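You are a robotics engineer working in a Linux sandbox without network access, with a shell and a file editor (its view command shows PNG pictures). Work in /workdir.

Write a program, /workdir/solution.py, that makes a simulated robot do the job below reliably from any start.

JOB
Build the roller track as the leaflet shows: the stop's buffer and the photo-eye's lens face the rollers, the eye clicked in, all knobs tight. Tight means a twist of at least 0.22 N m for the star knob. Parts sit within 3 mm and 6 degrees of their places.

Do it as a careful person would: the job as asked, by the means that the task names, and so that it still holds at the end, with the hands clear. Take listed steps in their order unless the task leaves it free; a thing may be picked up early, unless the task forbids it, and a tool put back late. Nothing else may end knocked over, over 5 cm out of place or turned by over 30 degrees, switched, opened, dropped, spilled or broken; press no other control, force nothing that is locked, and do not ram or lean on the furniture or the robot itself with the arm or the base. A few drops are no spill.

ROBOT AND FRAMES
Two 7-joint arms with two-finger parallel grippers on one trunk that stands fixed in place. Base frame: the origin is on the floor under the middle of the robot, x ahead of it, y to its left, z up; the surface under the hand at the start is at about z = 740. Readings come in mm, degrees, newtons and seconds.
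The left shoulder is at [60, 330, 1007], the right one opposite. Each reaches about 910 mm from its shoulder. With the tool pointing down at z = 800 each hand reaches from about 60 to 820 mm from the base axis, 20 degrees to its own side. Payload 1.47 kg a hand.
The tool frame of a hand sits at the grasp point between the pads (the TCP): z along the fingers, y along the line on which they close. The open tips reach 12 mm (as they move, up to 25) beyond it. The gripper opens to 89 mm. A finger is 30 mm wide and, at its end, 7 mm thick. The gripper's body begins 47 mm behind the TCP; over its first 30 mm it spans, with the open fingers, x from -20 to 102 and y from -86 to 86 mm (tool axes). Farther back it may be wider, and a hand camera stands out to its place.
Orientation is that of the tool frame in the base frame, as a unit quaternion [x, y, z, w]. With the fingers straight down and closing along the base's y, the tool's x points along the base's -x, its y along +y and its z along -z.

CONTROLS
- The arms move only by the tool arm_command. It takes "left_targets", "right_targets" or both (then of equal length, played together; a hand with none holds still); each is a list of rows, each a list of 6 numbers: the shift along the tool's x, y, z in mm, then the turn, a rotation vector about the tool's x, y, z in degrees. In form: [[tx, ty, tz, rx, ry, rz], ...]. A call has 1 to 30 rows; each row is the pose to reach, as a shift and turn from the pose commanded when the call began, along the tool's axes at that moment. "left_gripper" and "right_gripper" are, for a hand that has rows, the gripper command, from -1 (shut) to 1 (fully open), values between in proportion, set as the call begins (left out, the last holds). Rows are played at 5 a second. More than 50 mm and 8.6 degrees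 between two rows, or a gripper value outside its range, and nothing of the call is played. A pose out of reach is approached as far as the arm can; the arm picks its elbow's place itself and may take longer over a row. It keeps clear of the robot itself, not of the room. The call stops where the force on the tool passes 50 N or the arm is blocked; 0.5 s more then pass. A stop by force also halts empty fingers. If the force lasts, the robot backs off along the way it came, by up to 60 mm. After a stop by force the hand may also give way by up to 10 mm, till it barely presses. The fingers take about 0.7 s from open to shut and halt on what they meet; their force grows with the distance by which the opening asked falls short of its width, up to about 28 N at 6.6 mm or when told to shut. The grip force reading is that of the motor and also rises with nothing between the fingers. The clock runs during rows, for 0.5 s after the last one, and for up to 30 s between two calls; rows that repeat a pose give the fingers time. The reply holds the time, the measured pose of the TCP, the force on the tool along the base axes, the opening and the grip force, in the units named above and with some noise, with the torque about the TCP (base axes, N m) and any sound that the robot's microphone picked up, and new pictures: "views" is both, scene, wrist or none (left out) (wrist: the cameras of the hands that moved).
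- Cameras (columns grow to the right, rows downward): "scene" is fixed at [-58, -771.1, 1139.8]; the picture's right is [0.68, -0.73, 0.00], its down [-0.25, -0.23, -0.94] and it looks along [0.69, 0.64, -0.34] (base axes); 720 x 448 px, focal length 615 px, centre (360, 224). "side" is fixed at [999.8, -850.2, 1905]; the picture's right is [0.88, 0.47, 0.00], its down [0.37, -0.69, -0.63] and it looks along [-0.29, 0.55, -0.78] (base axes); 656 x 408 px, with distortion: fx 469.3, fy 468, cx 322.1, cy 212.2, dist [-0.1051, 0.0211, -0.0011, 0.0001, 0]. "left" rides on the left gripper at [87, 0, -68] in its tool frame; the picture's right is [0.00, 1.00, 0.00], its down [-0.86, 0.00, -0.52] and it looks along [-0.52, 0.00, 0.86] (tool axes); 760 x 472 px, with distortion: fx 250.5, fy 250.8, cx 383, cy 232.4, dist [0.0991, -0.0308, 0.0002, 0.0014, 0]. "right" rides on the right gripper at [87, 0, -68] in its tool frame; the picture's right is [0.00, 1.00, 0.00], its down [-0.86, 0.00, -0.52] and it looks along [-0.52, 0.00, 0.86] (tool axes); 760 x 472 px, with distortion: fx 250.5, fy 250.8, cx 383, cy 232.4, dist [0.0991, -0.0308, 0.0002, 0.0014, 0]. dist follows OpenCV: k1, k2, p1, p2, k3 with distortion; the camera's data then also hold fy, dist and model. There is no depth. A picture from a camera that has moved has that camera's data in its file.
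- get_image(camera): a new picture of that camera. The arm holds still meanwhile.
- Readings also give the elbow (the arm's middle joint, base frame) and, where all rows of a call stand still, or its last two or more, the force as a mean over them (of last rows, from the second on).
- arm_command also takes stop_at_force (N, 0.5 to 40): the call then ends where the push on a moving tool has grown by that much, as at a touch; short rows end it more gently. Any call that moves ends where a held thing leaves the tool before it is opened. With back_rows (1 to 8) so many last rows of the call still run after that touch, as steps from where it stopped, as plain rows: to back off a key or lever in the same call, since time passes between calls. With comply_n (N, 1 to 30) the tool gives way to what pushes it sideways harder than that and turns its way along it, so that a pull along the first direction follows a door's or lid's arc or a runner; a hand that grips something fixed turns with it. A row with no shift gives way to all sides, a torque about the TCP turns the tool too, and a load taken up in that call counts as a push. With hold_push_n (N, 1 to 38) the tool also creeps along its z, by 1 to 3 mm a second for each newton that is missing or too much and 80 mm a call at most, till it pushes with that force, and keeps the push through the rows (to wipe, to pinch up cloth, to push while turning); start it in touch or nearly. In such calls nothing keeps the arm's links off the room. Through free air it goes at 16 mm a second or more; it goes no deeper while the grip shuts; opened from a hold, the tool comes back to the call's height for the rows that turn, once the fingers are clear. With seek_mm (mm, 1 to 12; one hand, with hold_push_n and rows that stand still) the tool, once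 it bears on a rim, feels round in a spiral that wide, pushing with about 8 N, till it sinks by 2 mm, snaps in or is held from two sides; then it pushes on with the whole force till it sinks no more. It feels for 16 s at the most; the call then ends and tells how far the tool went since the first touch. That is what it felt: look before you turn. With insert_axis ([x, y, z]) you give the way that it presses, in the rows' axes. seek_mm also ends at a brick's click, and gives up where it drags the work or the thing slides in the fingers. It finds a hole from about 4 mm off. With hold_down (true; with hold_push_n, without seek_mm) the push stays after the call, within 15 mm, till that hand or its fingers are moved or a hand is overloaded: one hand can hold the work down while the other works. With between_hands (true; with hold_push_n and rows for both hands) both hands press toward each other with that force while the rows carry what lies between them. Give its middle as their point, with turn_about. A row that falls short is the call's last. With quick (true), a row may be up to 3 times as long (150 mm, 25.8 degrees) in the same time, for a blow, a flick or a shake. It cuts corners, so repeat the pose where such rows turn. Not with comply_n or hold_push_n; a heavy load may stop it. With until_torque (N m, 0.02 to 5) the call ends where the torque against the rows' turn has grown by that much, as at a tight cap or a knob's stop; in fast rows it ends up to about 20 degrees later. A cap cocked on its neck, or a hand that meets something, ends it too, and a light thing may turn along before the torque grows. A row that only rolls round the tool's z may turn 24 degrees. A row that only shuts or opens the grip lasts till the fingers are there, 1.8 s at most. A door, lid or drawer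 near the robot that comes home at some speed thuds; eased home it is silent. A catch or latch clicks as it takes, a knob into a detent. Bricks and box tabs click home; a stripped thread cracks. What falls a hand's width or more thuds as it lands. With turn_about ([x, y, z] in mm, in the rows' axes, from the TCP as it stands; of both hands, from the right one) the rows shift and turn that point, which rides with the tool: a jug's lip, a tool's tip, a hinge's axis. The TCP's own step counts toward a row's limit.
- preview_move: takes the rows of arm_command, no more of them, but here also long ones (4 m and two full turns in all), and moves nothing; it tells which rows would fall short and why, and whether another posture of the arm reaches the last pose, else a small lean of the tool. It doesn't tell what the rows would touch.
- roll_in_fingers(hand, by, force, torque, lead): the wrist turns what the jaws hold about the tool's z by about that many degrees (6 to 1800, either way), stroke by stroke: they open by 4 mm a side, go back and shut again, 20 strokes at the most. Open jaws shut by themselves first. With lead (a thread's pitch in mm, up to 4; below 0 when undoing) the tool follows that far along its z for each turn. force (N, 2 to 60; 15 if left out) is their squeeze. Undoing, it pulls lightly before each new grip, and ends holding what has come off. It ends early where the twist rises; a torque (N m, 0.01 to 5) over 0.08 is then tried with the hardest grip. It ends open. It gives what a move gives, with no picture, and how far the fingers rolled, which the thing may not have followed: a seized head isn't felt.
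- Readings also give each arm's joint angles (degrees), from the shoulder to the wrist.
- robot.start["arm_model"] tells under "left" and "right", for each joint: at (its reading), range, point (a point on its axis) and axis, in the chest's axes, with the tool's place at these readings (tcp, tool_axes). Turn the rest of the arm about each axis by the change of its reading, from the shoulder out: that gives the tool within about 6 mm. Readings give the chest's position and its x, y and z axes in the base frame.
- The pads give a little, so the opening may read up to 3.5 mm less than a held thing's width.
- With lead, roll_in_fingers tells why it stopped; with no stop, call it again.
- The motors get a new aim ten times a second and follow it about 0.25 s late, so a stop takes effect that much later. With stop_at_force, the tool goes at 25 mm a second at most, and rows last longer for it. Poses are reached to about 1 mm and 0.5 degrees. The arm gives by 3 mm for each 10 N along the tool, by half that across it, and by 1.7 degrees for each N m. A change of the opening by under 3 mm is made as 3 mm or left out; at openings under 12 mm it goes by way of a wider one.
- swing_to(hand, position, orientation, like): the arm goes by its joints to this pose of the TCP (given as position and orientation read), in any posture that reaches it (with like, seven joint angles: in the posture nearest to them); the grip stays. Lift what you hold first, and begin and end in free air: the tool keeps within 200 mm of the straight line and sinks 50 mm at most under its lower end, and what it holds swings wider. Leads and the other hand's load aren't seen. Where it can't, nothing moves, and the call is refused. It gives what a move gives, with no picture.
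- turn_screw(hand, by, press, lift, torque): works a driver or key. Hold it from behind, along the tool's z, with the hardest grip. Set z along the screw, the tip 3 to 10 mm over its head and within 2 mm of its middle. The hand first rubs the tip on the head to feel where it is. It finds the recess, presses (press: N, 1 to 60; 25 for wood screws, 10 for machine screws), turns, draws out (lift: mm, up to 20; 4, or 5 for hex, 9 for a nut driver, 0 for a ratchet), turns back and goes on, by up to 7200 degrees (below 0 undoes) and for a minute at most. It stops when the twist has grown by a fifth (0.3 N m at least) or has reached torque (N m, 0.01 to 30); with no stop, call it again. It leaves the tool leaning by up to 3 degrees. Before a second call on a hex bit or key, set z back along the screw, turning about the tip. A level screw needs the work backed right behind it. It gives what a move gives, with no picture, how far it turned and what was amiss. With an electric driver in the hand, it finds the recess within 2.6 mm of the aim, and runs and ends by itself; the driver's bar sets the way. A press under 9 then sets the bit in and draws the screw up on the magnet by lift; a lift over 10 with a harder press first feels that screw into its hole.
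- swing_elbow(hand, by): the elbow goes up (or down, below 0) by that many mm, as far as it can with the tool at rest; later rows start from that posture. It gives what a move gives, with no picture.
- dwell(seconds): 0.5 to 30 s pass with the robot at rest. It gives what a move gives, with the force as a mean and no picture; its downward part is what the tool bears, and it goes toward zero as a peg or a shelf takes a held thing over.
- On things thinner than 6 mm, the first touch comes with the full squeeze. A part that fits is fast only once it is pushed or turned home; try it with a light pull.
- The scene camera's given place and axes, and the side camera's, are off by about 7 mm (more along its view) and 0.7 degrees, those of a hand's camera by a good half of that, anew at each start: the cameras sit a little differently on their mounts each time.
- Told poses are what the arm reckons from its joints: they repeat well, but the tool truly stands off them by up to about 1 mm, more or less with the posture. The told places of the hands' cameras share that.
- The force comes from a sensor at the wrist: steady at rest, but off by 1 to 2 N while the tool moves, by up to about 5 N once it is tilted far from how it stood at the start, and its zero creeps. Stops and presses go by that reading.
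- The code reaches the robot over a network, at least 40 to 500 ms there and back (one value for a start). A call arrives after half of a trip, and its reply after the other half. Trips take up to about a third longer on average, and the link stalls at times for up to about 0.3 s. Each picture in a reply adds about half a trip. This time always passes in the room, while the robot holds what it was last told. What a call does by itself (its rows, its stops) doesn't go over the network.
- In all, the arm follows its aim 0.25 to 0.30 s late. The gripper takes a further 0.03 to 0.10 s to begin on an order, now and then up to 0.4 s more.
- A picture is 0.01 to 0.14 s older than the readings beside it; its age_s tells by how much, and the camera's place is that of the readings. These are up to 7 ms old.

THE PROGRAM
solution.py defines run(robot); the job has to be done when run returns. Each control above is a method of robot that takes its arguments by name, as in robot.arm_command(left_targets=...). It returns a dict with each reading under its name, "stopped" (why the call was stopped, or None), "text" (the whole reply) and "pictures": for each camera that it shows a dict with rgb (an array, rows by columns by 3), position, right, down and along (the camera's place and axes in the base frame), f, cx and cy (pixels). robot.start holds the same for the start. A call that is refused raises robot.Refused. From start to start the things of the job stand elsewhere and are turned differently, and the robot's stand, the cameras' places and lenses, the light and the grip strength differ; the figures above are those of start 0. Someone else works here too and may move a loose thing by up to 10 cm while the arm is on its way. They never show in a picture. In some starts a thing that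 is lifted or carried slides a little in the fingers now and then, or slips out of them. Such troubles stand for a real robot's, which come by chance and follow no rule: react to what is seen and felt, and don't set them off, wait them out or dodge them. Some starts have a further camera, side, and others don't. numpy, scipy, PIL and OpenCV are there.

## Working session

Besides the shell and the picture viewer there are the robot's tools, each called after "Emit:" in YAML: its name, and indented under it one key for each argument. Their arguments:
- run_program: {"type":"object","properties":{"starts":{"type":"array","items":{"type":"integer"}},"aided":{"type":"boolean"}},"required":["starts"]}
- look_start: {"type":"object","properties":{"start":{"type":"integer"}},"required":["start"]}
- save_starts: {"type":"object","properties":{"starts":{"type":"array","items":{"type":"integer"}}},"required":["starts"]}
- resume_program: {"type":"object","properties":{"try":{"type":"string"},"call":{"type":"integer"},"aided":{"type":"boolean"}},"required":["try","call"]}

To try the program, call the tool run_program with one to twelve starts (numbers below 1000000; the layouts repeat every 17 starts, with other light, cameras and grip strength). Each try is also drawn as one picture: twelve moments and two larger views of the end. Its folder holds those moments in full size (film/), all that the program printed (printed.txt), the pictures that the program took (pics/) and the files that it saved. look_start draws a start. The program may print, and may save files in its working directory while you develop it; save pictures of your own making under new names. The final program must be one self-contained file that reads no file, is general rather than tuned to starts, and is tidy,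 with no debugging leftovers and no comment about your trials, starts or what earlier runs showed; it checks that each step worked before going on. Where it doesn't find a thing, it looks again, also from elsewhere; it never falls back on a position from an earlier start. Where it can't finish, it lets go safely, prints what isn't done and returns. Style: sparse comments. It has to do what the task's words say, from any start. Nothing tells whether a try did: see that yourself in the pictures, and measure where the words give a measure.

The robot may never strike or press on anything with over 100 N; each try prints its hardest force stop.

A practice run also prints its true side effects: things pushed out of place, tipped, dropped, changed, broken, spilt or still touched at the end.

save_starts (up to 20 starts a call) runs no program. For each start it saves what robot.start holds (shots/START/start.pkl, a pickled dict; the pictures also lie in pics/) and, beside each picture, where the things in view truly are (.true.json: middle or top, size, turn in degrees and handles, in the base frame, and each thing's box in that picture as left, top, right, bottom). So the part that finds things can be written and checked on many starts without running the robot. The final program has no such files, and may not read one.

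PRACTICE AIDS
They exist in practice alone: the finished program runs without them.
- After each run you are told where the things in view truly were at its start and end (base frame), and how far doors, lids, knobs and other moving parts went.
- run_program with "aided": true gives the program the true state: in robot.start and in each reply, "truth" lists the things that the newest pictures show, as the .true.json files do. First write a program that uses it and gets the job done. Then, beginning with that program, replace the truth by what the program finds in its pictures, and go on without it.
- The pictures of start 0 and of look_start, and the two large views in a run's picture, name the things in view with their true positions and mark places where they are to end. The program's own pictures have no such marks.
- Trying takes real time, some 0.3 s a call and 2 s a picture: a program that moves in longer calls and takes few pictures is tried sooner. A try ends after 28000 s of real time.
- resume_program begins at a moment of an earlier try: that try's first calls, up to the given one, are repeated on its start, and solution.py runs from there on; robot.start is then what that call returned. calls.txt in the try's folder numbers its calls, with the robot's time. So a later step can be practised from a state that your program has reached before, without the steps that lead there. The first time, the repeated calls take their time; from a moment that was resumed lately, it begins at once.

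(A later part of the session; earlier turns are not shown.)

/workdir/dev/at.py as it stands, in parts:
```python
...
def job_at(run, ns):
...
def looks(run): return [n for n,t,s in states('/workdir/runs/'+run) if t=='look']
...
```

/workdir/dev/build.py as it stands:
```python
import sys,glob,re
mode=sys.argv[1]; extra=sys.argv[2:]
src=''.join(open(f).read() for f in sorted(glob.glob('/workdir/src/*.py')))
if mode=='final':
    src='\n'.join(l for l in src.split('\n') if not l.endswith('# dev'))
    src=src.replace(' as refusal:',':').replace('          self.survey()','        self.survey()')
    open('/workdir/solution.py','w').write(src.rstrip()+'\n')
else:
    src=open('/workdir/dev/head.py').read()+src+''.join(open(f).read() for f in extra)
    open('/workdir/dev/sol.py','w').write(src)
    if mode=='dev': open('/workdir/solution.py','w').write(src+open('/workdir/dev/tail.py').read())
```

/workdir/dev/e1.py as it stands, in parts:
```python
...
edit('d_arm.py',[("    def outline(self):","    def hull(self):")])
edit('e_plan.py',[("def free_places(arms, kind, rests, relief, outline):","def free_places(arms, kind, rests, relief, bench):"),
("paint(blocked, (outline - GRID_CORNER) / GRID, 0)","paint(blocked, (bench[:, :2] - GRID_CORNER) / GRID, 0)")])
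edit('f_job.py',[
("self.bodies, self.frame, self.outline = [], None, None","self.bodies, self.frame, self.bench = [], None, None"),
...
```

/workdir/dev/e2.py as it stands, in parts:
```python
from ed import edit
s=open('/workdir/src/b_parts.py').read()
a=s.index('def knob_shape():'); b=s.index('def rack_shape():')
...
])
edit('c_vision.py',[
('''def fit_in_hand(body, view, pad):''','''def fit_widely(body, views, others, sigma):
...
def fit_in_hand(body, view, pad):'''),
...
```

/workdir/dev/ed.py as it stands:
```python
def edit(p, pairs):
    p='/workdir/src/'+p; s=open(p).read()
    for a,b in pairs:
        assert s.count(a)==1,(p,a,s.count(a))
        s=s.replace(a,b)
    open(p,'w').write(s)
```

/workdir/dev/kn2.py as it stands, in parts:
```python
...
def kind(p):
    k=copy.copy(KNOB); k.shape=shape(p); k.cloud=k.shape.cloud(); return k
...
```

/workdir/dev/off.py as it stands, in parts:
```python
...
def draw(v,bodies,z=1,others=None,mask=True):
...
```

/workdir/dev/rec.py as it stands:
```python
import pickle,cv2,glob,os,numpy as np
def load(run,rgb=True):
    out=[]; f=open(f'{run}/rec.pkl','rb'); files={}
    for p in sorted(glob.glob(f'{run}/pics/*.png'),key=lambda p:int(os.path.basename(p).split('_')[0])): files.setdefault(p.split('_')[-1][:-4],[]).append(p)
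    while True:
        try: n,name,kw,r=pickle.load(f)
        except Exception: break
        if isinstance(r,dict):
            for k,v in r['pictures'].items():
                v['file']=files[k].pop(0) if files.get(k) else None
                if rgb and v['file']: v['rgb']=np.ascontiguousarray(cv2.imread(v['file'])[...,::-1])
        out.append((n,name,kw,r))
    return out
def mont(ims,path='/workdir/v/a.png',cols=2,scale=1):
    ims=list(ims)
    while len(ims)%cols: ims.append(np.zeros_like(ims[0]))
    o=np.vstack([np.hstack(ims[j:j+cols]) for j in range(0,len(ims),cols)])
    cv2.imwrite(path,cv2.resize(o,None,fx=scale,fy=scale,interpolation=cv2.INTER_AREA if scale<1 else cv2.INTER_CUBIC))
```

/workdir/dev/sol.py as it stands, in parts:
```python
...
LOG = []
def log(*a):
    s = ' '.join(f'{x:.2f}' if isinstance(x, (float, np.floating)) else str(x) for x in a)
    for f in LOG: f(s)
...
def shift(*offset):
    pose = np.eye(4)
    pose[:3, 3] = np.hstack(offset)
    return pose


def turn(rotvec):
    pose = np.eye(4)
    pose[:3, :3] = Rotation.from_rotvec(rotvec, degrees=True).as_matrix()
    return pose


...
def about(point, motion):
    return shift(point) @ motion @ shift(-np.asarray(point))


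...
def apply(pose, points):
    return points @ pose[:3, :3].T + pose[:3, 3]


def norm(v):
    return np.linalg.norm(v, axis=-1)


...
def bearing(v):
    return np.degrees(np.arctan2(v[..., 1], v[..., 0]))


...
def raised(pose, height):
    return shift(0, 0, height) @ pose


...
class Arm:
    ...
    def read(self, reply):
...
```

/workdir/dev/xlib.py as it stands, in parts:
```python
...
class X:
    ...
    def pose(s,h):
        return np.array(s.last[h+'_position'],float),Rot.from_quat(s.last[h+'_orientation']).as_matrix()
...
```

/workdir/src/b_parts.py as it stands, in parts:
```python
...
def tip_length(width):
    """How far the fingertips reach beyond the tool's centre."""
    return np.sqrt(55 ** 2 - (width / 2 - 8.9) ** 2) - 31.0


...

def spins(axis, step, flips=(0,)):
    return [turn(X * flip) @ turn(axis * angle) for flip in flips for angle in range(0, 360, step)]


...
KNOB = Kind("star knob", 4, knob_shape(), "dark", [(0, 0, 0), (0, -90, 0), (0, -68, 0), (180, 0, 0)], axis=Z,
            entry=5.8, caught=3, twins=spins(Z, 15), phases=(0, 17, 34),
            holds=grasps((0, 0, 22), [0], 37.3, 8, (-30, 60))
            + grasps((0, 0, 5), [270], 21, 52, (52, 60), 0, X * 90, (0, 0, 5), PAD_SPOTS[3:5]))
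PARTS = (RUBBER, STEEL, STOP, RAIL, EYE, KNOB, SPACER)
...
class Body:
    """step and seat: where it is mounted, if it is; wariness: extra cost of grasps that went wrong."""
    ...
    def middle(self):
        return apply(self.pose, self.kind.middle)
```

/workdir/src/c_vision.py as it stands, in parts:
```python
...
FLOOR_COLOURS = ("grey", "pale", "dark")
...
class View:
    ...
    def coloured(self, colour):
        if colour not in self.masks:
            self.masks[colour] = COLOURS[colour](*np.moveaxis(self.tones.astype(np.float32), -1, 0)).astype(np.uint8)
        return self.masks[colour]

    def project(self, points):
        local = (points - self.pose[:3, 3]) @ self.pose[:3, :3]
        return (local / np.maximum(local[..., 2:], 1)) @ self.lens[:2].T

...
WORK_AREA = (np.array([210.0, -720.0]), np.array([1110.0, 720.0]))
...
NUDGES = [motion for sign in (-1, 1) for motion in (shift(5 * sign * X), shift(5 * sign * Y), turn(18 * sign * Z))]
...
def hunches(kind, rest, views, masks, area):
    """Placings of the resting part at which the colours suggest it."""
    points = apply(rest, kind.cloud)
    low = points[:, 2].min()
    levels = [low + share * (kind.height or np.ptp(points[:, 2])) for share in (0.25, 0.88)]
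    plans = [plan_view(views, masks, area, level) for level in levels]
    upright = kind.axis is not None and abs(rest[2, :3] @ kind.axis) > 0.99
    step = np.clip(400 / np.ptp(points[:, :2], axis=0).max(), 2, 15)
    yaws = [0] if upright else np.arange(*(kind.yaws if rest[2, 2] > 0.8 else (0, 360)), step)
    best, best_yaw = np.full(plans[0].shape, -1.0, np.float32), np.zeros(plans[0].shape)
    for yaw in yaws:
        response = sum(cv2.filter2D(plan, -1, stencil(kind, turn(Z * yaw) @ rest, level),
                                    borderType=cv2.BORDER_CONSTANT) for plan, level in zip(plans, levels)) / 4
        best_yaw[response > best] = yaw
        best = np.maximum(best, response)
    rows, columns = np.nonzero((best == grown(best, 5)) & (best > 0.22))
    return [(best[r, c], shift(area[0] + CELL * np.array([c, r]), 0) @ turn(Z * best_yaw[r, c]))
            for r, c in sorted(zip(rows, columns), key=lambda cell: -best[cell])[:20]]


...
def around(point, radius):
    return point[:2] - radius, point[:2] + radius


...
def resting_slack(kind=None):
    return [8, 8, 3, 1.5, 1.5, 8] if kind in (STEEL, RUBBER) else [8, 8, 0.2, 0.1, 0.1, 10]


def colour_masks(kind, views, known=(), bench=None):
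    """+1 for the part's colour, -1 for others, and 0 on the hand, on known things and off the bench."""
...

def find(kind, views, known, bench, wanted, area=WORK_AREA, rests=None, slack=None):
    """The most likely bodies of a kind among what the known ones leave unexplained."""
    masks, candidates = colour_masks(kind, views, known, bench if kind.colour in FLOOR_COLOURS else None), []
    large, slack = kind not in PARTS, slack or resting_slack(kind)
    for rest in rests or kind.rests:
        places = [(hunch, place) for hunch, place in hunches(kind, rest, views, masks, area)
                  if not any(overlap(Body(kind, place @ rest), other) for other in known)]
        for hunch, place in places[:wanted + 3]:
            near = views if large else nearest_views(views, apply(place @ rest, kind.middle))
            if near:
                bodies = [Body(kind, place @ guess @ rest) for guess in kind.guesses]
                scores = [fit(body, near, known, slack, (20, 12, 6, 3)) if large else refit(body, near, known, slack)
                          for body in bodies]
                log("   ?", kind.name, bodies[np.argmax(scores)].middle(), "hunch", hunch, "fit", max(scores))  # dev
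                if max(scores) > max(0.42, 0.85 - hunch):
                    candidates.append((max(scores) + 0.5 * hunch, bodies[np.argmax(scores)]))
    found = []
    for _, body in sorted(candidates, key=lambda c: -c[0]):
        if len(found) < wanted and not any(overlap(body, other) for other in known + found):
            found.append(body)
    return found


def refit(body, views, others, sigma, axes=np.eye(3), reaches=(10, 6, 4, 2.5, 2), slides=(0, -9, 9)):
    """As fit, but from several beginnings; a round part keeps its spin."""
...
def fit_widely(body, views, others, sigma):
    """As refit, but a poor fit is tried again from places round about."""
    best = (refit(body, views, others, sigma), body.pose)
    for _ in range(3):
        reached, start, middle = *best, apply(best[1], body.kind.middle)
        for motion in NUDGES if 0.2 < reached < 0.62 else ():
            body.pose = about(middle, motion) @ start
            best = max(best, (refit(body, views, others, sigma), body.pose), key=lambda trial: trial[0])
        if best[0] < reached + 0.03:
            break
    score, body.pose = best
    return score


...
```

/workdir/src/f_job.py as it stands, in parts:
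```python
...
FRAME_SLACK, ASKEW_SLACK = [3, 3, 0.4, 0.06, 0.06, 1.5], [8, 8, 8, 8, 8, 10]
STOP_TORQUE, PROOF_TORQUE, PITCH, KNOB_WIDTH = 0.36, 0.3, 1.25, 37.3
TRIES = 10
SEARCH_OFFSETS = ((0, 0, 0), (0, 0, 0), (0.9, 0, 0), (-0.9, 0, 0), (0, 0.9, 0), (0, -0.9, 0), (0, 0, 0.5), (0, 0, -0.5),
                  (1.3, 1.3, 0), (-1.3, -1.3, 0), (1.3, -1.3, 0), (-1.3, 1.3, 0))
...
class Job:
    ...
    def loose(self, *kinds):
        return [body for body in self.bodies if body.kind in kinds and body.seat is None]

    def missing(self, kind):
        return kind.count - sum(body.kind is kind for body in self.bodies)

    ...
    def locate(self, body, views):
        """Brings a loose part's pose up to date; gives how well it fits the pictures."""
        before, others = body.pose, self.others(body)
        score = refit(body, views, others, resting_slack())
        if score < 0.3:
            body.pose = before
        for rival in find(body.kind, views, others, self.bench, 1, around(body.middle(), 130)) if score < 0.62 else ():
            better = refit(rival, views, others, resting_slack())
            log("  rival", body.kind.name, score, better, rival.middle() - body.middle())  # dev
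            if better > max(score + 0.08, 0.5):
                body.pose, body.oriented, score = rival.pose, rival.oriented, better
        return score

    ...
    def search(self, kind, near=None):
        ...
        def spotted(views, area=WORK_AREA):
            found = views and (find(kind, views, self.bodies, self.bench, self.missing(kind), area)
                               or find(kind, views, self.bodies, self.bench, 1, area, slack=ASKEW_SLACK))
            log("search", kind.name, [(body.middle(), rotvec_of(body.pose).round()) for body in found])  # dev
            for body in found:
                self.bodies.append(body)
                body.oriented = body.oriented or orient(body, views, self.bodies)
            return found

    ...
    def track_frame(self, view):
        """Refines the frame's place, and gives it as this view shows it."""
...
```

```bash
cd /workdir && cat dev/at.py dev/ed.py dev/tail.py dev/simrest.py; ls runs; dev/lg 015_start131 505 560 '\?' | cut -c1-220 | head -70
```

```text
"""views with the program's state at given look calls"""
from off import *
def job_at(run, ns):
    run='/workdir/runs/'+run
    R=load(run,rgb=False); S={n:s for n,t,s in states(run) if t=='look'}; out=[]
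    class Rb: start=R[0][3]
    for n in ns:
        j=Job(Rb); restore(j,S[n]); r=R[n][3]; cam=list(r['pictures'])[0]; p=r['pictures'][cam]
        p['rgb']=np.ascontiguousarray(cv2.imread(p['file'])[...,::-1])
        a=[a for a in j.arms if a.name==cam][0]; a.read(r); v=View(a,p); v.place()
        if a.load: a.load.pose=a.pose@a.held
        out.append((j,a,v))
    return out
def looks(run): return [n for n,t,s in states('/workdir/runs/'+run) if t=='look']
if __name__=='__main__':
    import sys
    L=looks(sys.argv[1]); ns=[min(L,key=lambda k:abs(k-int(n))) for n in sys.argv[2:]]; print(ns)
    mont([draw(v,[b for b in j.bodies if b.kind not in (LEAFLET,RACK)],1,j.bodies) for j,a,v in job_at(sys.argv[1],ns)])
def edit(p, pairs):
    p='/workdir/src/'+p; s=open(p).read()
    for a,b in pairs:
        assert s.count(a)==1,(p,a,s.count(a))
        s=s.replace(a,b)
    open(p,'w').write(s)


import pickle as _pk, time as _tm, traceback as _tb
class _Rec:
    def __init__(s, robot):
        s.r = robot; s.Refused = robot.Refused; s.start = dict(_pk.load(open('/workdir/shots/0/start.pkl', 'rb')), **robot.start); s.n = 0; s.t = robot.start.get('time', 0)
        s.f = open('rec.pkl', 'wb'); s.dump('start', {}, robot.start)
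    def dump(s, name, kw, r):
        if isinstance(r, dict):
            r = dict(r); r['pictures'] = {k: dict(v, rgb=cv2.imencode('.png', v['rgb'])[1] if name == 'start' and 0 else None) for k, v in (r.get('pictures') or {}).items()}
        _pk.dump((s.n, name, kw, r), s.f); s.f.flush()
    def __getattr__(s, name):
        def call(**kw):
            s.n += 1
            try: r = getattr(s.r, name)(**kw)
            except s.Refused as e:
                s.dump(name, kw, str(e)); raise
            s.t = r.get('time', s.t); s.dump(name, kw, r); return r
        return call
_run = run
def run(robot):
    cv2.setNumThreads(1)
    rec = _Rec(robot); f = open('log.txt', 'w')
    LOG[:] = [lambda s: (f.write(f'[{rec.n} {rec.t:.0f}] {s}\n'), f.flush())]
    try: _run(rec)
    except Exception:
        log(_tb.format_exc()); print(_tb.format_exc()[-700:])
    log('end cpu', _tm.process_time(), 'rss', __import__('resource').getrusage(0).ru_maxrss // 1000)
from simplan import *
rng=np.random.default_rng(1)
for name in sys.argv[1:]:
    for kind,ri in ((STOP,1),(STOP,2),(KNOB,2),(EYE,2)):
        j=job_of(name); t0=time.time()
        for i,(k,s) in enumerate(STEPS):
            if k is kind: break
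            if j.loose(k): b=j.loose(k)[0]; b.seat=s; b.pose=j.frame.pose@s
        b=j.loose(kind)[0]
        for o in j.loose(kind)[1:]: j.bodies.remove(o)
        yaw=bearing(b.pose[:,1 if kind is STOP else 0])-90*(kind is STOP) if kind.length.any() else rng.uniform(0,360)
        b.pose=shift(b.middle()[:2],0)@turn(Z*yaw)@kind.rests[ri]
        print(name[-2:],ri,sim(j,kind,s),round(time.time()-t0),flush=True)
002_start0
003_start0
004_start0
005_start18
005_start19
005_start20
005_start21
005_start24
005_start30
006_start34
006_start36
006_start37
006_start44
006_start47
006_start48
006_start49
006_start50
007_start0
008_start51
008_start53
009_start0
010_start68
010_start70
010_start71
011_start0
012_start73
012_start75
012_start78
012_start81
012_start82
012_start83
012_start84
012_start88
013_start103
013_start106
013_start108
013_start109
013_start110
013_start111
013_start113
013_start114
014_start119
014_start121
014_start122
014_start124
014_start129
014_start132
014_start133
014_start134
015_start120
015_start123
015_start125
015_start126
015_start128
015_start130
015_start131
015_start135
[508 990] stop right stopped in row 18 (right hand): the torque grew by the amount asked; the commanded pose is now the measured on [416.3 221.2 888.7] [-1.9 0.4 -0.7]
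[511 994] twist 0.39 [ 1.14 -0.09 -0.03] [ 0.01 -0.19 0.39]
[511 994] turned 136.38 111.63 36.90 [ 1.14 -0.09 -0.03] [ 0.01 -0.19 0.39] True
[513 996] move star knob [ 70. -90. 119.2] right cost 10.82 from [ 759.29 -255.97 755.97] to [430.22 40.07 859.2 ] lean 30.00
[513 996] route right [ 748.36 -244.77 832.37] inward 0 height 900 gap 5.49 20
[515 1002] rival star knob 0.53 0.46 [ 9.8 -8.04 -2.22]
[515 1002] seen star knob 0.53 [0.23 0.62 0.05] [ 2.81 -2.16 6.93]
[518 1006] close 0.53 [0.38 1.85 0.03] [ 2.02 -1.18 4.58]
[519 1008] gripped 41.20 [ 0.1 -0.36 0.68] [ 0.53 -0.1 -0.62]
[519 1008] SETBACK the fingers missed the star knob
[521 1011] route right [ 687.99 -195.77 895. ] inward 0 height 850 gap 7.14 28
[523 1018] route right [ 711.66 -258.56 895. ] inward 0 height 800 gap 77.49 9
[525 1021] route right [ 702.19 -325. 895. ] inward 0 height 800 gap 91.63 9
[527 1025] rival star knob 0.43 0.47 [ 0.66 1.54 -0.35]
[527 1025] inspected star knob [ 759.01 -255.57 756.35] [-2.35 -2.47 0.38]
[527 1025] move star knob [ 70. -90. 119.2] right cost 12.56 from [ 759.01 -255.57 756.35] to [430.22 40.07 859.2 ] lean 37.00
[527 1025] route right [ 749.5 -245.22 833.65] inward 0 height 800 gap 27.32 16
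[529 1031] rival star knob 0.52 0.42 [ 8.35 -5.52 -2.78]
[529 1031] seen star knob 0.52 [2.81 2.23 0.13] [-1.61 1.63 -4.49]
[532 1036] close 0.45 [ 3.13 -0.33 0.03] [ 1.13 -1.18 3.21]
[533 1038] gripped 40.40 [ 0.49 -0.51 0.22] [ 0.61 -0.5 -0.35]
[533 1038] SETBACK the fingers missed the star knob
[535 1041] route right [ 687.2 -197.05 895. ] inward 0 height 900 gap 3.46 30
[538 1049] route right [ 710.75 -259.89 895. ] inward 0 height 800 gap 77.76 9
[540 1052] route right [ 701.17 -326.3 895. ] inward 0 height 800 gap 91.61 9
[542 1056] search star knob [(([ 760.78, -247.76, 755.79]), ([ 63., -7., -16.]))]
[542 1056] move star knob [ 70. -90. 119.2] right cost 10.94 from [ 760.78 -247.76 755.79] to [430.22 40.07 859.2 ] lean 30.00
[542 1056] route right [ 756.21 -262.66 832.25] inward 0 height 800 gap 25.33 23
[544 1064] seen star knob 0.45 [0.72 6.36 0.36] [-0.67 -2.06 -4.24]
[547 1069] close 0.40 [-0.84 -3.4 0.35] [-0.29 -0.74 -1.56]
[548 1071] gripped 40.40 [-0.13 0.2 -0.21] [ 0.52 0.25 -0.15]
[548 1071] SETBACK the fingers missed the star knob
[550 1073] route right [ 688.94 -185.79 895. ] inward 0 height 800 gap 9.02 15
[552 1078] route right [ 713.56 -248.21 895. ] inward 0 height 800 gap 77.65 9
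[554 1082] route right [ 705.12 -314.78 895. ] inward 0 height 800 gap 91.62 9
[556 1085] rival star knob 0.41 0.44 [-0.27 -6.99 -0.01]
[556 1085] inspected star knob [ 760.61 -246.98 756.17] [-2.56 -4.99 -0. ]
[556 1085] move star knob [ 70. -90. 119.2] right cost 12.26 from [ 760.61 -246.98 756.17] to [430.22 40.07 859.2 ] lean 37.00
[556 1085] route right [ 753.53 -259.1 833.48] inward 0 height 800 gap 27.10 22
[558 1092] rival star knob 0.46 0.41 [ 5.06 2.55 -2.79]
[558 1092] seen star knob 0.46 [3.36 3.86 0.36] [-0.21 -0.42 -0.92]grep: warning: stray \ before ?
```

```bash
cd /workdir && cat dev/stats.py dev/inh2.py dev/off.py; python3 dev/stats.py 014 015 | cut -c1-200; grep -c rival runs/01[45]*/log.txt; ls runs/015_start131 | head -20
```

```text
import sys,re,glob,numpy as np,collections
np.set_printoptions(precision=2,suppress=True,linewidth=200)
D=collections.defaultdict(list)
for pat in sys.argv[1:]:
  for d in sorted(glob.glob('/workdir/runs/'+pat+'*')):
    kind=None
    for l in open(d+'/log.txt'):
        m=re.search(r'\] (?:move|aside|shift) (\w+.\w+)',l)
        if m: kind=m[1].split(' [')[0].replace('rubber','steel')[:9]
        for tag,pat2 in (('load',r'  load (\S+)'),('close',r'  close (\S+)'),('seen',r'  seen \D+ (\d\.\d+)'),('verify',r'  verify \D+ (\d\.\d+)'),('width',r'  gripped (\S+)'),('frame',r'   frame (\d\.\d+)')):
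            m=re.search(pat2,l)
            if m and kind: D[tag,kind].append(float(m[1]))
for k in sorted(D): print(k,len(D[k]),np.sort(D[k])[:5],np.percentile(D[k],[10,50,90,100]))
from at import *
import sys,time,re
tot={}
for run in sys.argv[1:]:
    S=[(n,s) for n,t,s in states('/workdir/runs/'+run) if t=='look' and any(a['load'] is not None for a in s['arms'])]
    txt=open('/workdir/runs/'+run+'/log.txt').read()
    end=int((re.findall(r'\[(\d+) \d+\] SETBACK the star knob does',txt)+[9999])[0])
    print(run)
    for n,s in S:
        if n>end: break
        (j,a,v),=job_at(run,[n]); b=a.load; nom=b.pose; t=time.time()
        sc=fit_in_hand(b,v,apply(a.pose,Z*(tip_length(a.load_width)-6)))
        cl=a.pose[:3,1]; lv=unit(np.cross(cl,Z)); ax=np.c_[lv,cl,np.cross(lv,cl)]
        d=(b.middle()-apply(nom,b.kind.middle))@ax; r=rotvec_of(b.pose@inv(nom))@ax
        old=re.findall(r'\[%d \d+\]   load ([01].*)'%n,txt); left=re.findall(r'\[%d \d+\]   lowered .* left (\S+)'%(n+2),txt)
        tot.setdefault(b.kind.name,[]).append(np.r_[sc,d,r[1],time.time()-t])
        if norm(d)>2 or abs(r[1])>2.5 or sc<.55: print('  ',n,b.kind.name,'%.2f'%sc,d,'%.1f'%r[1],'| old',old,left)
for k,v in tot.items(): v=np.array(v); print(k,len(v),'median',np.median(v,0),'spread',np.percentile(v,84,0)/2-np.percentile(v,16,0)/2,'min',v[:,0].min().round(2))
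from rec import *
import sol
from sol import *
cv2.setNumThreads(1)
def views_of(run,toldcam=False):
    R=load(run)
    class Rb: start=R[0][3]
    arms={n:Arm(Rb,n) for n in('left','right')}; V=[]
    for n,name,kw,r in R[1:]:
        if not isinstance(r,dict): continue
        if 'left_position' in r:
            for a in arms.values(): a.read(r)
        for cam,p in r['pictures'].items():
            if cam in arms:
                v=View(arms[cam],p); v.n=n; V.append(v)
                if toldcam: v.told[:3,3]=p['position']; v.place()
    return arms,V,R[0][3].get('truth')
def draw(v,bodies,z=1,others=None,mask=True):
    im=cv2.resize(v.rgb[...,::-1],None,fx=z,fy=z,interpolation=cv2.INTER_CUBIC)
    if mask:
        c,_=cv2.findContours(cv2.resize(v.open,None,fx=z,fy=z,interpolation=0),cv2.RETR_LIST,cv2.CHAIN_APPROX_NONE); cv2.drawContours(im,c,-1,(0,255,255),1)
    for b in bodies:
        P=v.visible_edges(b,bodies if others is None else others)[0]
        for x,y in (v.project(P)+.5)*z-.5: im[int(round(y)):int(round(y))+1+(z>1),int(round(x)):int(round(x))+1+(z>1)]=(255,0,255) if 'rubber' in getattr(b.kind,'name','') or 'eye' in getattr(b.kind,'name','') else (0,0,255)
    return im
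('close', 'end stop') 16 [0.79 0.8  0.82 0.82 0.82] [0.81 0.86 0.9  0.91]
('close', 'guide rai') 39 [0.68 0.72 0.73 0.74 0.75] [0.75 0.83 0.89 0.94]
('close', 'photo-eye') 35 [0.75 0.77 0.77 0.77 0.79] [0.78 0.85 0.92 0.95]
('close', 'spacer') 66 [0.   0.46 0.47 0.49 0.49] [0.51 0.62 0.74 0.84]
('close', 'star knob') 78 [0.   0.29 0.36 0.36 0.37] [0.4  0.56 0.67 0.75]
('close', 'steel rol') 83 [0.63 0.64 0.66 0.68 0.69] [0.71 0.76 0.85 0.91]
('frame', 'end stop') 48 [0.71 0.73 0.73 0.75 0.77] [0.78 0.82 0.85 0.87]
('frame', 'guide rai') 118 [0.71 0.71 0.72 0.72 0.72] [0.74 0.77 0.83 0.86]
('frame', 'photo-eye') 77 [0.66 0.66 0.66 0.67 0.67] [0.68 0.77 0.83 0.88]
('frame', 'spacer') 197 [0.68 0.69 0.7  0.72 0.73] [0.76 0.81 0.85 0.89]
('frame', 'star knob') 291 [0.   0.57 0.64 0.64 0.65] [0.72 0.8  0.87 0.96]
('frame', 'steel rol') 240 [0.63 0.68 0.7  0.7  0.71] [0.75 0.79 0.84 0.87]
('load', 'end stop') 32 [0.78 0.81 0.82 0.82 0.82] [0.82 0.86 0.91 0.96]
('load', 'guide rai') 92 [0.64 0.68 0.68 0.7  0.71] [0.76 0.83 0.88 0.92]
('load', 'photo-eye') 81 [0.6  0.62 0.65 0.66 0.66] [0.77 0.93 0.98 1.  ]
('load', 'spacer') 135 [0.59 0.61 0.63 0.64 0.67] [0.71 0.81 0.9  0.96]
('load', 'star knob') 167 [0.37 0.4  0.42 0.42 0.44] [0.64 0.75 0.82 0.9 ]
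('load', 'steel rol') 160 [0.64 0.64 0.65 0.65 0.65] [0.69 0.76 0.83 0.93]
('seen', 'end stop') 16 [0.83 0.83 0.84 0.85 0.85] [0.83 0.88 0.93 0.94]
('seen', 'guide rai') 41 [0.81 0.85 0.86 0.87 0.87] [0.87 0.91 0.94 0.96]
('seen', 'photo-eye') 35 [0.8  0.8  0.82 0.82 0.82] [0.82 0.92 0.96 0.99]
('seen', 'spacer') 66 [0.53 0.55 0.55 0.57 0.58] [0.6  0.73 0.83 0.91]
('seen', 'star knob') 80 [0.36 0.41 0.41 0.42 0.43] [0.52 0.71 0.81 0.85]
('seen', 'steel rol') 83 [0.63 0.63 0.65 0.66 0.67] [0.69 0.77 0.85 0.9 ]
('verify', 'end stop') 16 [0.83 0.86 0.89 0.89 0.9 ] [0.88 0.92 0.94 0.95]
('verify', 'guide rai') 32 [0.86 0.89 0.9  0.93 0.94] [0.93 0.96 0.98 0.98]
('verify', 'photo-eye') 16 [0.77 0.79 0.8  0.81 0.87] [0.8  0.94 0.96 0.98]
('verify', 'spacer') 64 [0.59 0.65 0.7  0.71 0.75] [0.77 0.86 0.94 0.96]
('verify', 'star knob') 65 [0.25 0.26 0.58 0.61 0.63] [0.64 0.75 0.83 0.87]
('verify', 'steel rol') 80 [0.7  0.7  0.72 0.72 0.73] [0.76 0.84 0.89 0.96]
('width', 'end stop') 16 [23.9 23.9 23.9 23.9 24. ] [23.9 24.  24.1 24.1]
('width', 'guide rai') 38 [25.8 25.8 25.8 25.8 25.8] [25.8 26.  26.  26. ]
('width', 'photo-eye') 34 [19.9 19.9 19.9 20.  20. ] [20.  30.  46.  46.1]
('width', 'spacer') 66 [19.  19.1 19.1 19.2 19.2] [19.25 19.6  20.05 20.2 ]
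('width', 'star knob') 77 [36.7 36.7 36.7 36.7 36.7] [36.86 37.5  40.4  42.  ]
('width', 'steel rol') 83 [37.1 37.1 37.1 37.1 37.1] [37.2 37.5 38.1 38.2]
runs/014_start119/log.txt:7
runs/014_start121/log.txt:1
runs/014_start122/log.txt:3
runs/014_start124/log.txt:8
runs/014_start129/log.txt:6
runs/014_start132/log.txt:9
runs/014_start133/log.txt:4
runs/014_start134/log.txt:8
runs/015_start120/log.txt:2
runs/015_start123/log.txt:9
runs/015_start125/log.txt:6
runs/015_start126/log.txt:3
runs/015_start128/log.txt:3
runs/015_start130/log.txt:7
runs/015_start131/log.txt:17
runs/015_start135/log.txt:8
calls.txt
film
film.png
log.txt
pics
printed.txt
rec.pkl
solution.py
state.pkl
```

```bash
cd /workdir && cat > dev/e3.py <<'EOF'
from ed import edit
edit('c_vision.py',[
('''def find(kind, views, known, bench, wanted, area=WORK_AREA, rests=None, slack=None):
    """The most likely bodies of a kind among what the known ones leave unexplained."""
    masks, candidates = colour_masks(kind, views, known, bench if kind.colour in FLOOR_COLOURS else None), []
    large, slack = kind not in PARTS, slack or resting_slack(kind)
''','''def find(kind, views, known, bench, wanted, area=WORK_AREA, rests=None, slack=None, thorough=False):
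    """The most likely bodies of a kind among what the known ones leave unexplained."""
    masks, candidates = colour_masks(kind, views, known, bench if kind.colour in FLOOR_COLOURS else None), []
    large, slack, settle = kind not in PARTS, slack or resting_slack(kind), fit_widely if thorough else refit
'''),
('''if large else refit(body, near, known, slack)''','''if large else settle(body, near, known, slack)'''),
])
edit('f_job.py',[
('''        for rival in find(body.kind, views, others, self.bench, 1, around(body.middle(), 130)) if score < 0.62 else ():
''','''        area = around(body.middle(), 130)
        for rival in find(body.kind, views, others, self.bench, 1, area, thorough=True) if score < 0.62 else ():
'''),
('''            found = views and (find(kind, views, self.bodies, self.bench, self.missing(kind), area)
                               or find(kind, views, self.bodies, self.bench, 1, area, slack=ASKEW_SLACK))
''','''            aloft = [raised(rest, height) for rest in kind.rests for height in PERCHES]
            found = []
            for rests, slack in ((None, None), (None, ASKEW_SLACK), (aloft, ASKEW_SLACK)):
                if views and not found:
                    found = find(kind, views, self.bodies, self.bench, 1, area, rests, slack, thorough=True)
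'''),
('''TRIES = 10
''','''TRIES, PERCHES = 10, (30, 66)
'''),
])
EOF
cd dev && python3 e3.py && python3 build.py lib && cat > t1.py <<'EOF'
from at import *
import time
LOG[:]=[lambda s: print('     ',s) if 'rival' in s or 'search' in s else None]
run='015_start131'
L=looks(run); print([n for n in L if n>510])
for n in [515,518,529,532,544,558]:
    (j,a,v),=job_at(run,[n]); b=j.loose(KNOB)[0]; t=time.time()
    s=j.locate(b,[v]); print(n,'%.2f'%s,b.middle(),b.pose[:3,2],'t %.1f'%(time.time()-t))
for ns in ([523,525,527],[538,540,542]):
    J=job_at(run,ns); j=J[-1][0]; V=[x[2] for x in J]
    for b in j.loose(KNOB): j.bodies.remove(b)
    t=time.time(); f=find(KNOB,V,j.bodies,j.bench,1,around(np.array([757,-252.]),260),thorough=True)
    for b in f: print(ns,b.middle(),b.pose[:3,2],refit(b,V,j.bodies,resting_slack()),'t %.1f'%(time.time()-t))
EOF
python3 t1.py
```

```text
[515, 518, 523, 525, 527, 529, 532, 538, 540, 542, 544, 547, 552, 554, 556, 558, 561, 566, 568, 570, 572, 575, 579, 581, 586, 591, 596, 601, 606, 608, 613, 615, 618, 620, 622, 629, 632, 637, 640, 643, 647, 650, 658, 661, 663, 666, 669, 675, 678, 680, 684, 687, 695, 698, 701, 706, 709]
        rival star knob 0.46 0.48 [ 7.53 -3.04 -1.84]
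515 0.46 [ 761.05 -254.99  756.65] [-0.61  0.65  0.45] t 7.6
518 0.46 [ 760.81 -254.59  756.64] [-0.62  0.64  0.45] t 2.1
        rival star knob 0.46 0.45 [ 6.67 -2.97 -2.22]
529 0.46 [ 760.39 -253.45  757.03] [-0.61  0.65  0.45] t 6.3
        rival star knob 0.41 0.51 [ 0.53 -5.05 -0.51]
532 0.51 [ 763.33 -260.23  756.51] [-0.21  0.9   0.37] t 12.3
        rival star knob 0.43 0.42 [ 1.16 -2.49  2.44]
544 0.43 [ 761.29 -249.52  756.27] [-0.26 -0.85  0.45] t 12.5
        rival star knob 0.41 0.44 [-2.92 -5.44  1.66]
558 0.41 [ 764.11 -245.63  757.04] [-0.4  -0.8   0.45] t 10.0
[523, 525, 527] [ 759.64 -247.83  756.37] [-0.28 -0.88  0.37] 0.4127244004791806 t 10.3
[538, 540, 542] [ 760.41 -252.94  754.8 ] [-0. -0. -1.] 0.42790591318764043 t 12.0
```

```bash
cd /workdir/dev && cat > t2.py <<'EOF'
from at import *
run='015_start131'
ims=[]
for n in [515,518,523,525,527,529]:
    (j,a,v),=job_at(run,[n]); b=j.loose(KNOB)[0]
    c=v.project(np.array([[760,-253,755.]]))[0].astype(int)
    im=v.rgb[max(c[1]-60,0):c[1]+60,max(c[0]-60,0):c[0]+60,::-1]
    im=(255*(im/255.)**0.6).astype(np.uint8)
    ims.append(cv2.resize(im,(420,420),interpolation=cv2.INTER_CUBIC))
cv2.imwrite('/workdir/v/a.png',np.vstack([np.hstack(ims[:3]),np.hstack(ims[3:])]))
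EOF
python3 t2.py; cat rec.py | head -30
```

```text
import pickle,cv2,glob,os,numpy as np
def load(run,rgb=True):
    out=[]; f=open(f'{run}/rec.pkl','rb'); files={}
    for p in sorted(glob.glob(f'{run}/pics/*.png'),key=lambda p:int(os.path.basename(p).split('_')[0])): files.setdefault(p.split('_')[-1][:-4],[]).append(p)
    while True:
        try: n,name,kw,r=pickle.load(f)
        except Exception: break
        if isinstance(r,dict):
            for k,v in r['pictures'].items():
                v['file']=files[k].pop(0) if files.get(k) else None
                if rgb and v['file']: v['rgb']=np.ascontiguousarray(cv2.imread(v['file'])[...,::-1])
        out.append((n,name,kw,r))
    return out
def mont(ims,path='/workdir/v/a.png',cols=2,scale=1):
    ims=list(ims)
    while len(ims)%cols: ims.append(np.zeros_like(ims[0]))
    o=np.vstack([np.hstack(ims[j:j+cols]) for j in range(0,len(ims),cols)])
    cv2.imwrite(path,cv2.resize(o,None,fx=scale,fy=scale,interpolation=cv2.INTER_AREA if scale<1 else cv2.INTER_CUBIC))
```

View /workdir/v/a.png

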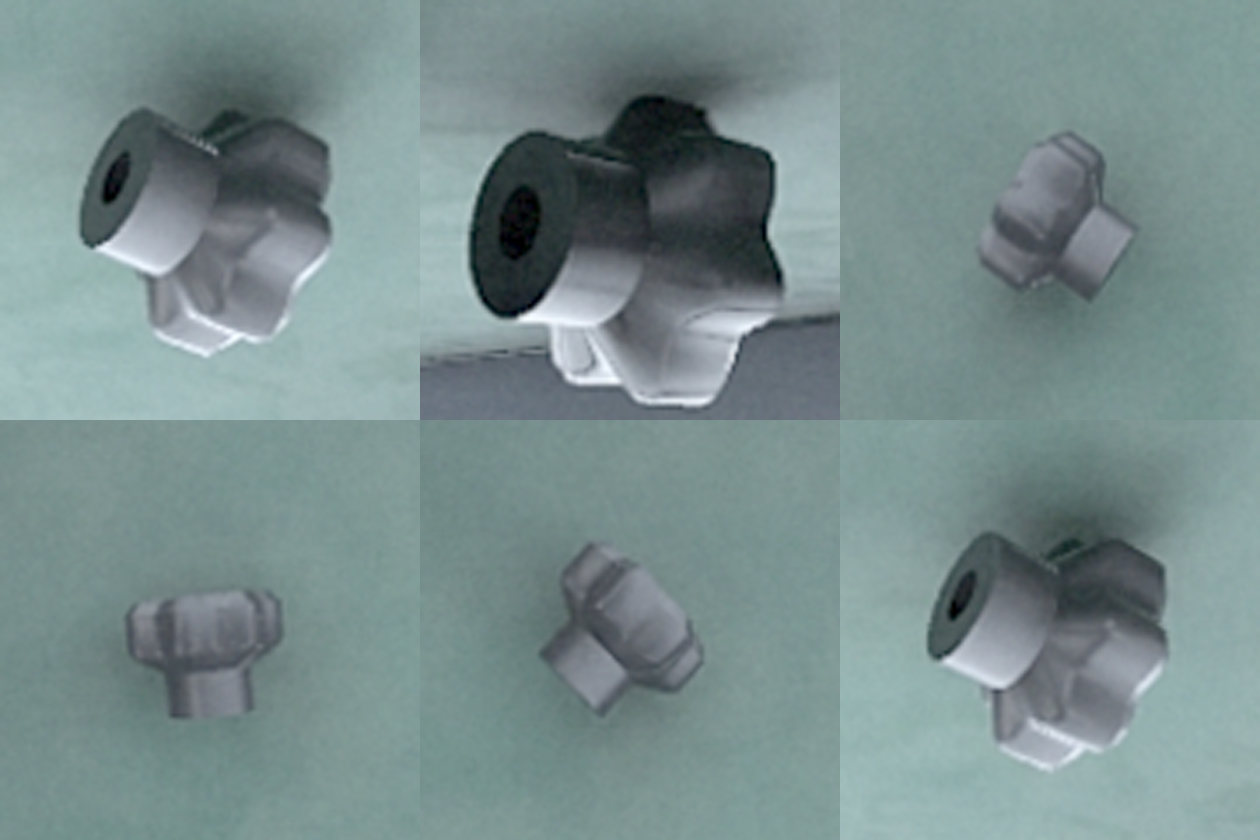

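```bash
cd /workdir/dev && cat > t3.py <<'EOF'
from at import *
import time
run='015_start131'
J=job_at(run,[523,525,527]); j=J[-1][0]; V=[x[2] for x in J]
for b in j.loose(KNOB): j.bodies.remove(b)
masks=colour_masks(KNOB,V,j.bodies,j.bench)
for rest in KNOB.rests:
    H=hunches(KNOB,rest,V,masks,around(np.array([757,-252.]),100))
    print([(round(float(h),2),p[:2,3],round(bearing(p[:,0]))) for h,p in H])
res=[]
for yaw in range(0,360,15):
  for dx,dy in product((-5,0,5),(-5,0,5)):
    b=Body(KNOB,shift(757+dx,-252+dy,0)@turn(Z*yaw)@KNOB.rests[1])
    s=refit(b,V,j.bodies,resting_slack()); res.append((s,yaw,b))
res.sort(key=lambda r:-r[0])
for s,yaw,b in res[:5]: print(s,yaw,b.middle(),b.pose[:3,2])
b=res[0][2]
ims=[]
for v in V:
    c=v.project(b.middle()[None])[0].astype(int); im=draw(v,[b],5,[],False)
    ims.append(im[5*(c[1]-40):5*(c[1]+40),5*(c[0]-40):5*(c[0]+40)])
    m=cv2.resize(v.coloured('dark')*255,None,fx=5,fy=5,interpolation=0)[5*(c[1]-40):5*(c[1]+40),5*(c[0]-40):5*(c[0]+40)]
    ims.append(np.dstack([m]*3))
mont(ims[::2]+ims[1::2],cols=3)
EOF
python3 t3.py
```

```text
[(0.63, array([ 756., -253.]), 0)]
[(0.64, array([ 756., -250.]), -98)]
[(0.83, array([ 759., -247.]), 73)]
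[(0.71, array([ 759., -253.]), 0)]
0.6706540828446885 180 [ 753.98 -252.33  758.72] [0.98 0.21 0.  ]
0.6697067724565923 180 [ 754.01 -252.32  758.72] [0.98 0.21 0.  ]
0.669571474643082 195 [ 753.96 -252.32  758.72] [0.98 0.22 0.  ]
0.6693817886808597 195 [ 753.92 -252.09  758.71] [0.97 0.23 0.  ]
0.6693307085764217 195 [ 753.95 -252.33  758.72] [0.98 0.22 0.  ]
```

View /workdir/v/a.png

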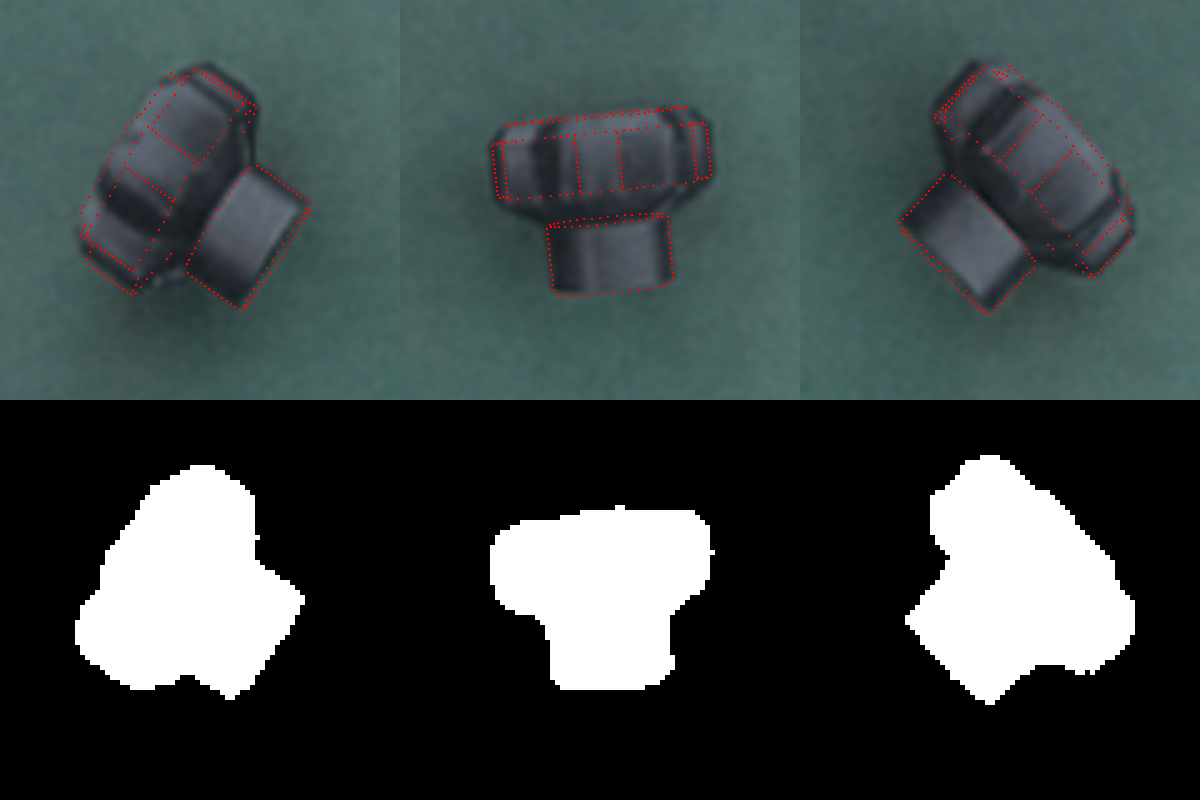

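```bash
cd /workdir/dev && cat > e4.py <<'EOF'
from ed import edit
edit('c_vision.py',[
('''    best = (refit(body, views, others, sigma), body.pose)
    for _ in range(3):
        reached, start, middle = *best, apply(best[1], body.kind.middle)
        for motion in NUDGES if 0.2 < reached < 0.62 else ():
            body.pose = about(middle, motion) @ start
            best = max(best, (refit(body, views, others, sigma), body.pose), key=lambda trial: trial[0])
        if best[0] < reached + 0.03:
            break
    score, body.pose = best
    return score
''','''    first = body.pose
    best = (refit(body, views, others, sigma), body.pose)
    for motions in ([] if body.kind.length.any() or is_upright(body.kind, first) else spins(Z, 30)[1:], NUDGES):
        if 0.2 < best[0] < 0.62:
            start = best[1] if motions is NUDGES else first
            for motion in motions:
                body.pose = about(apply(start, body.kind.middle), motion) @ start
                best = max(best, (refit(body, views, others, sigma), body.pose), key=lambda trial: trial[0])
    score, body.pose = best
    return score
'''),
('''    upright = kind.axis is not None and abs(rest[2, :3] @ kind.axis) > 0.99
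    step = np.clip(400 / np.ptp(points[:, :2], axis=0).max(), 2, 15)
    yaws = [0] if upright else''','''    step = np.clip(400 / np.ptp(points[:, :2], axis=0).max(), 2, 15)
    yaws = [0] if is_upright(kind, rest) else'''),
])
edit('e_plan.py',[
('''        upright = kind.axis is not None and abs(rest[2, :3] @ kind.axis) > 0.99
''','''        upright = is_upright(kind, rest)
'''),
])
edit('b_parts.py',[
('''def spins(axis''','''def is_upright(kind, pose):
    """Whether the part is round and its axis plumb."""
    return kind.axis is not None and abs(pose[2, :3] @ kind.axis) > 0.99


def spins(axis'''),
])
EOF
python3 e4.py && python3 build.py lib && python3 t1.py
```

```text
[515, 518, 523, 525, 527, 529, 532, 538, 540, 542, 544, 547, 552, 554, 556, 558, 561, 566, 568, 570, 572, 575, 579, 581, 586, 591, 596, 601, 606, 608, 613, 615, 618, 620, 622, 629, 632, 637, 640, 643, 647, 650, 658, 661, 663, 666, 669, 675, 678, 680, 684, 687, 695, 698, 701, 706, 709]
        rival star knob 0.46 0.48 [ 7.53 -3.04 -1.84]
515 0.46 [ 761.05 -254.99  756.65] [-0.61  0.65  0.45] t 12.8
518 0.46 [ 760.81 -254.59  756.64] [-0.62  0.64  0.45] t 1.8
        rival star knob 0.46 0.46 [8.85 3.9  1.68]
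529 0.46 [ 760.39 -253.45  757.03] [-0.61  0.65  0.45] t 9.8
532 0.41 [ 762.8  -255.18  757.02] [-0.66  0.6   0.45] t 13.7
        rival star knob 0.43 0.50 [0.02 9.07 0.22]
544 0.43 [ 761.29 -249.52  756.27] [-0.26 -0.85  0.45] t 15.3
        rival star knob 0.41 0.73 [-7.73 -5.12  1.66]
558 0.73 [ 756.38 -250.74  758.71] [ 0.98  0.22 -0.  ] t 10.3
[523, 525, 527] [ 754.11 -252.5   758.71] [0.98 0.18 0.  ] 0.6663802411520713 t 14.2
[538, 540, 542] [ 755.48 -251.86  758.71] [0.98 0.2  0.  ] 0.6801256141001791 t 15.2
```

```bash
cd /workdir/dev && python3 - <<'EOF'
from ed import edit
edit('f_job.py',[('''        area = around(body.middle(), 130)
        for rival in find(body.kind, views, others, self.bench, 1, area, thorough=True) if score < 0.62 else ():
''','''        area, thorough = around(body.middle(), 130), len(views) > 1
        for rival in find(body.kind, views, others, self.bench, 1, area, thorough=thorough) if score < 0.62 else ():
''')])
EOF
python3 build.py lib; cat > t4.py <<'EOF'
from at import *
import sys,re,time
D={}
for run in sys.argv[1:]:
    txt=open('/workdir/runs/'+run+'/log.txt').read()
    first=int(re.findall(r'\[(\d+) \d+\] move star knob',txt)[0])
    end=min([int(x) for x in re.findall(r'\[(\d+) \d+\] SETBACK',txt) if int(x)>first]+[9999])
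    ev=[(int(n),k,float(s),rest) for n,k,s,rest in re.findall(r'\[(\d+) \d+\]   (seen star knob|close|load|verify star knob) (\S+) (.*)',txt) if first<int(n)<end]
    ev=[e for e in ev if e[0] in looks(run)]
    for (n,k,s,rest),(j,a,v) in zip(ev,job_at(run,[e[0] for e in ev])):
        if k=='load':
            b=a.load; m=b.middle(); sc=fit_in_hand(b,v,apply(a.pose,Z*(tip_length(a.load_width)-6))); d=b.middle()-m
            old=np.array(re.findall(r'\[(.*?)\]',rest)[0].split(),float); d=d-old
        elif k.startswith('verify'):
            b=min((b for b in j.bodies if b.kind is KNOB),key=lambda b:norm(b.middle()-a.pose[:3,3]))
            goal=j.track_frame(v)@b.seat; b.pose=goal
            sc=refit(b,[v],j.bodies,[3,3,3,2,2,12]); d=b.middle()-apply(goal,KNOB.middle)
        else:
            b=min(j.loose(KNOB),key=lambda b:norm(b.middle()-a.pose[:3,3])); m=b.middle(); sc=j.locate(b,[v]); d=b.middle()-m
        D.setdefault(k,[]).append(np.r_[s,sc,d])
for k,v in D.items():
    v=np.array(v); print(k,len(v),'old',np.percentile(v[:,0],[0,10,50]),'new',np.percentile(v[:,1],[0,10,50]),'d median',np.median(v[:,2:],0),'absmax',np.abs(v[:,2:]).max(0))
EOF
(python3 t4.py $(ls ../runs | grep 014_) > /tmp/a.txt 2>&1 &) ; python3 t4.py $(ls ../runs | grep 015_); sleep 20; cat /tmp/a.txt
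```

```text
seen star knob 28 old [0.57 0.71 0.75] new [0.52 0.65 0.73] d median [-0.04 -0.16  0.  ] absmax [0.74 1.09 0.01]
close 27 old [0.49 0.55 0.59] new [0.56 0.59 0.67] d median [-0.3   0.02 -0.  ] absmax [0.7  0.61 0.02]
load 65 old [0.62 0.69 0.77] new [0.54 0.58 0.63] d median [-0.13 -0.16 -0.15] absmax [0.78 0.55 1.63]
verify star knob 24 old [0.65 0.69 0.76] new [0.53 0.62 0.69] d median [ 0.39 -0.05  0.36] absmax [1.   0.52 0.83]
seen star knob 24 old [0.47 0.64 0.7 ] new [0.48 0.56 0.67] d median [ 0.15 -0.18 -0.  ] absmax [1.2  1.25 0.01]
close 24 old [0.36 0.52 0.61] new [0.47 0.59 0.66] d median [-0.32 -0.03 -0.  ] absmax [0.9  0.59 0.01]
load 49 old [0.6  0.65 0.76] new [0.57 0.61 0.66] d median [-0.19 -0.13 -0.08] absmax [0.55 0.6  0.63]
verify star knob 23 old [0.67 0.7  0.78] new [0.52 0.61 0.71] d median [ 0.27 -0.08  0.3 ] absmax [1.15 1.32 1.01]
```

```bash
cd /workdir/dev && cat > t5.py <<'EOF'
from at import *
import sys,re,time
ims=[]
for run in sys.argv[1:]:
    txt=open('/workdir/runs/'+run+'/log.txt').read()
    first=int(re.findall(r'\[(\d+) \d+\] move star knob',txt)[0])
    ev=[(int(n),k) for n,k in re.findall(r'\[(\d+) \d+\]   (seen star knob|load|verify star knob) ',txt) if first<int(n)]
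    ev=[[e for e in ev if e[1]==k][0] for k in ('seen star knob','load','verify star knob')]
    for (n,k),(j,a,v) in zip(ev,job_at(run,[e[0] for e in ev])):
        if k=='load':
            b=a.load; sc=fit_in_hand(b,v,apply(a.pose,Z*(tip_length(a.load_width)-6)))
        else:
            b=min((b for b in j.bodies if b.kind is KNOB),key=lambda b:norm(b.middle()-a.pose[:3,3]))
            sc=refit(b,[v],j.bodies,[3,3,3,2,2,12])
        v.rgb=(255*(v.rgb/255.)**0.6).astype(np.uint8)
        c=v.project(b.middle()[None])[0].astype(int); r=60 if k=='load' else 45; im=draw(v,[b],4,[],False)
        im=cv2.resize(im[4*(c[1]-r):4*(c[1]+r),4*(c[0]-r):4*(c[0]+r)],(440,440)); cv2.putText(im,'%.2f'%sc,(5,20),0,.7,(255,255,0),2); ims.append(im)
mont(ims,cols=3)
EOF
python3 t5.py 015_start120 014_start124
```

```text
(no output)
```

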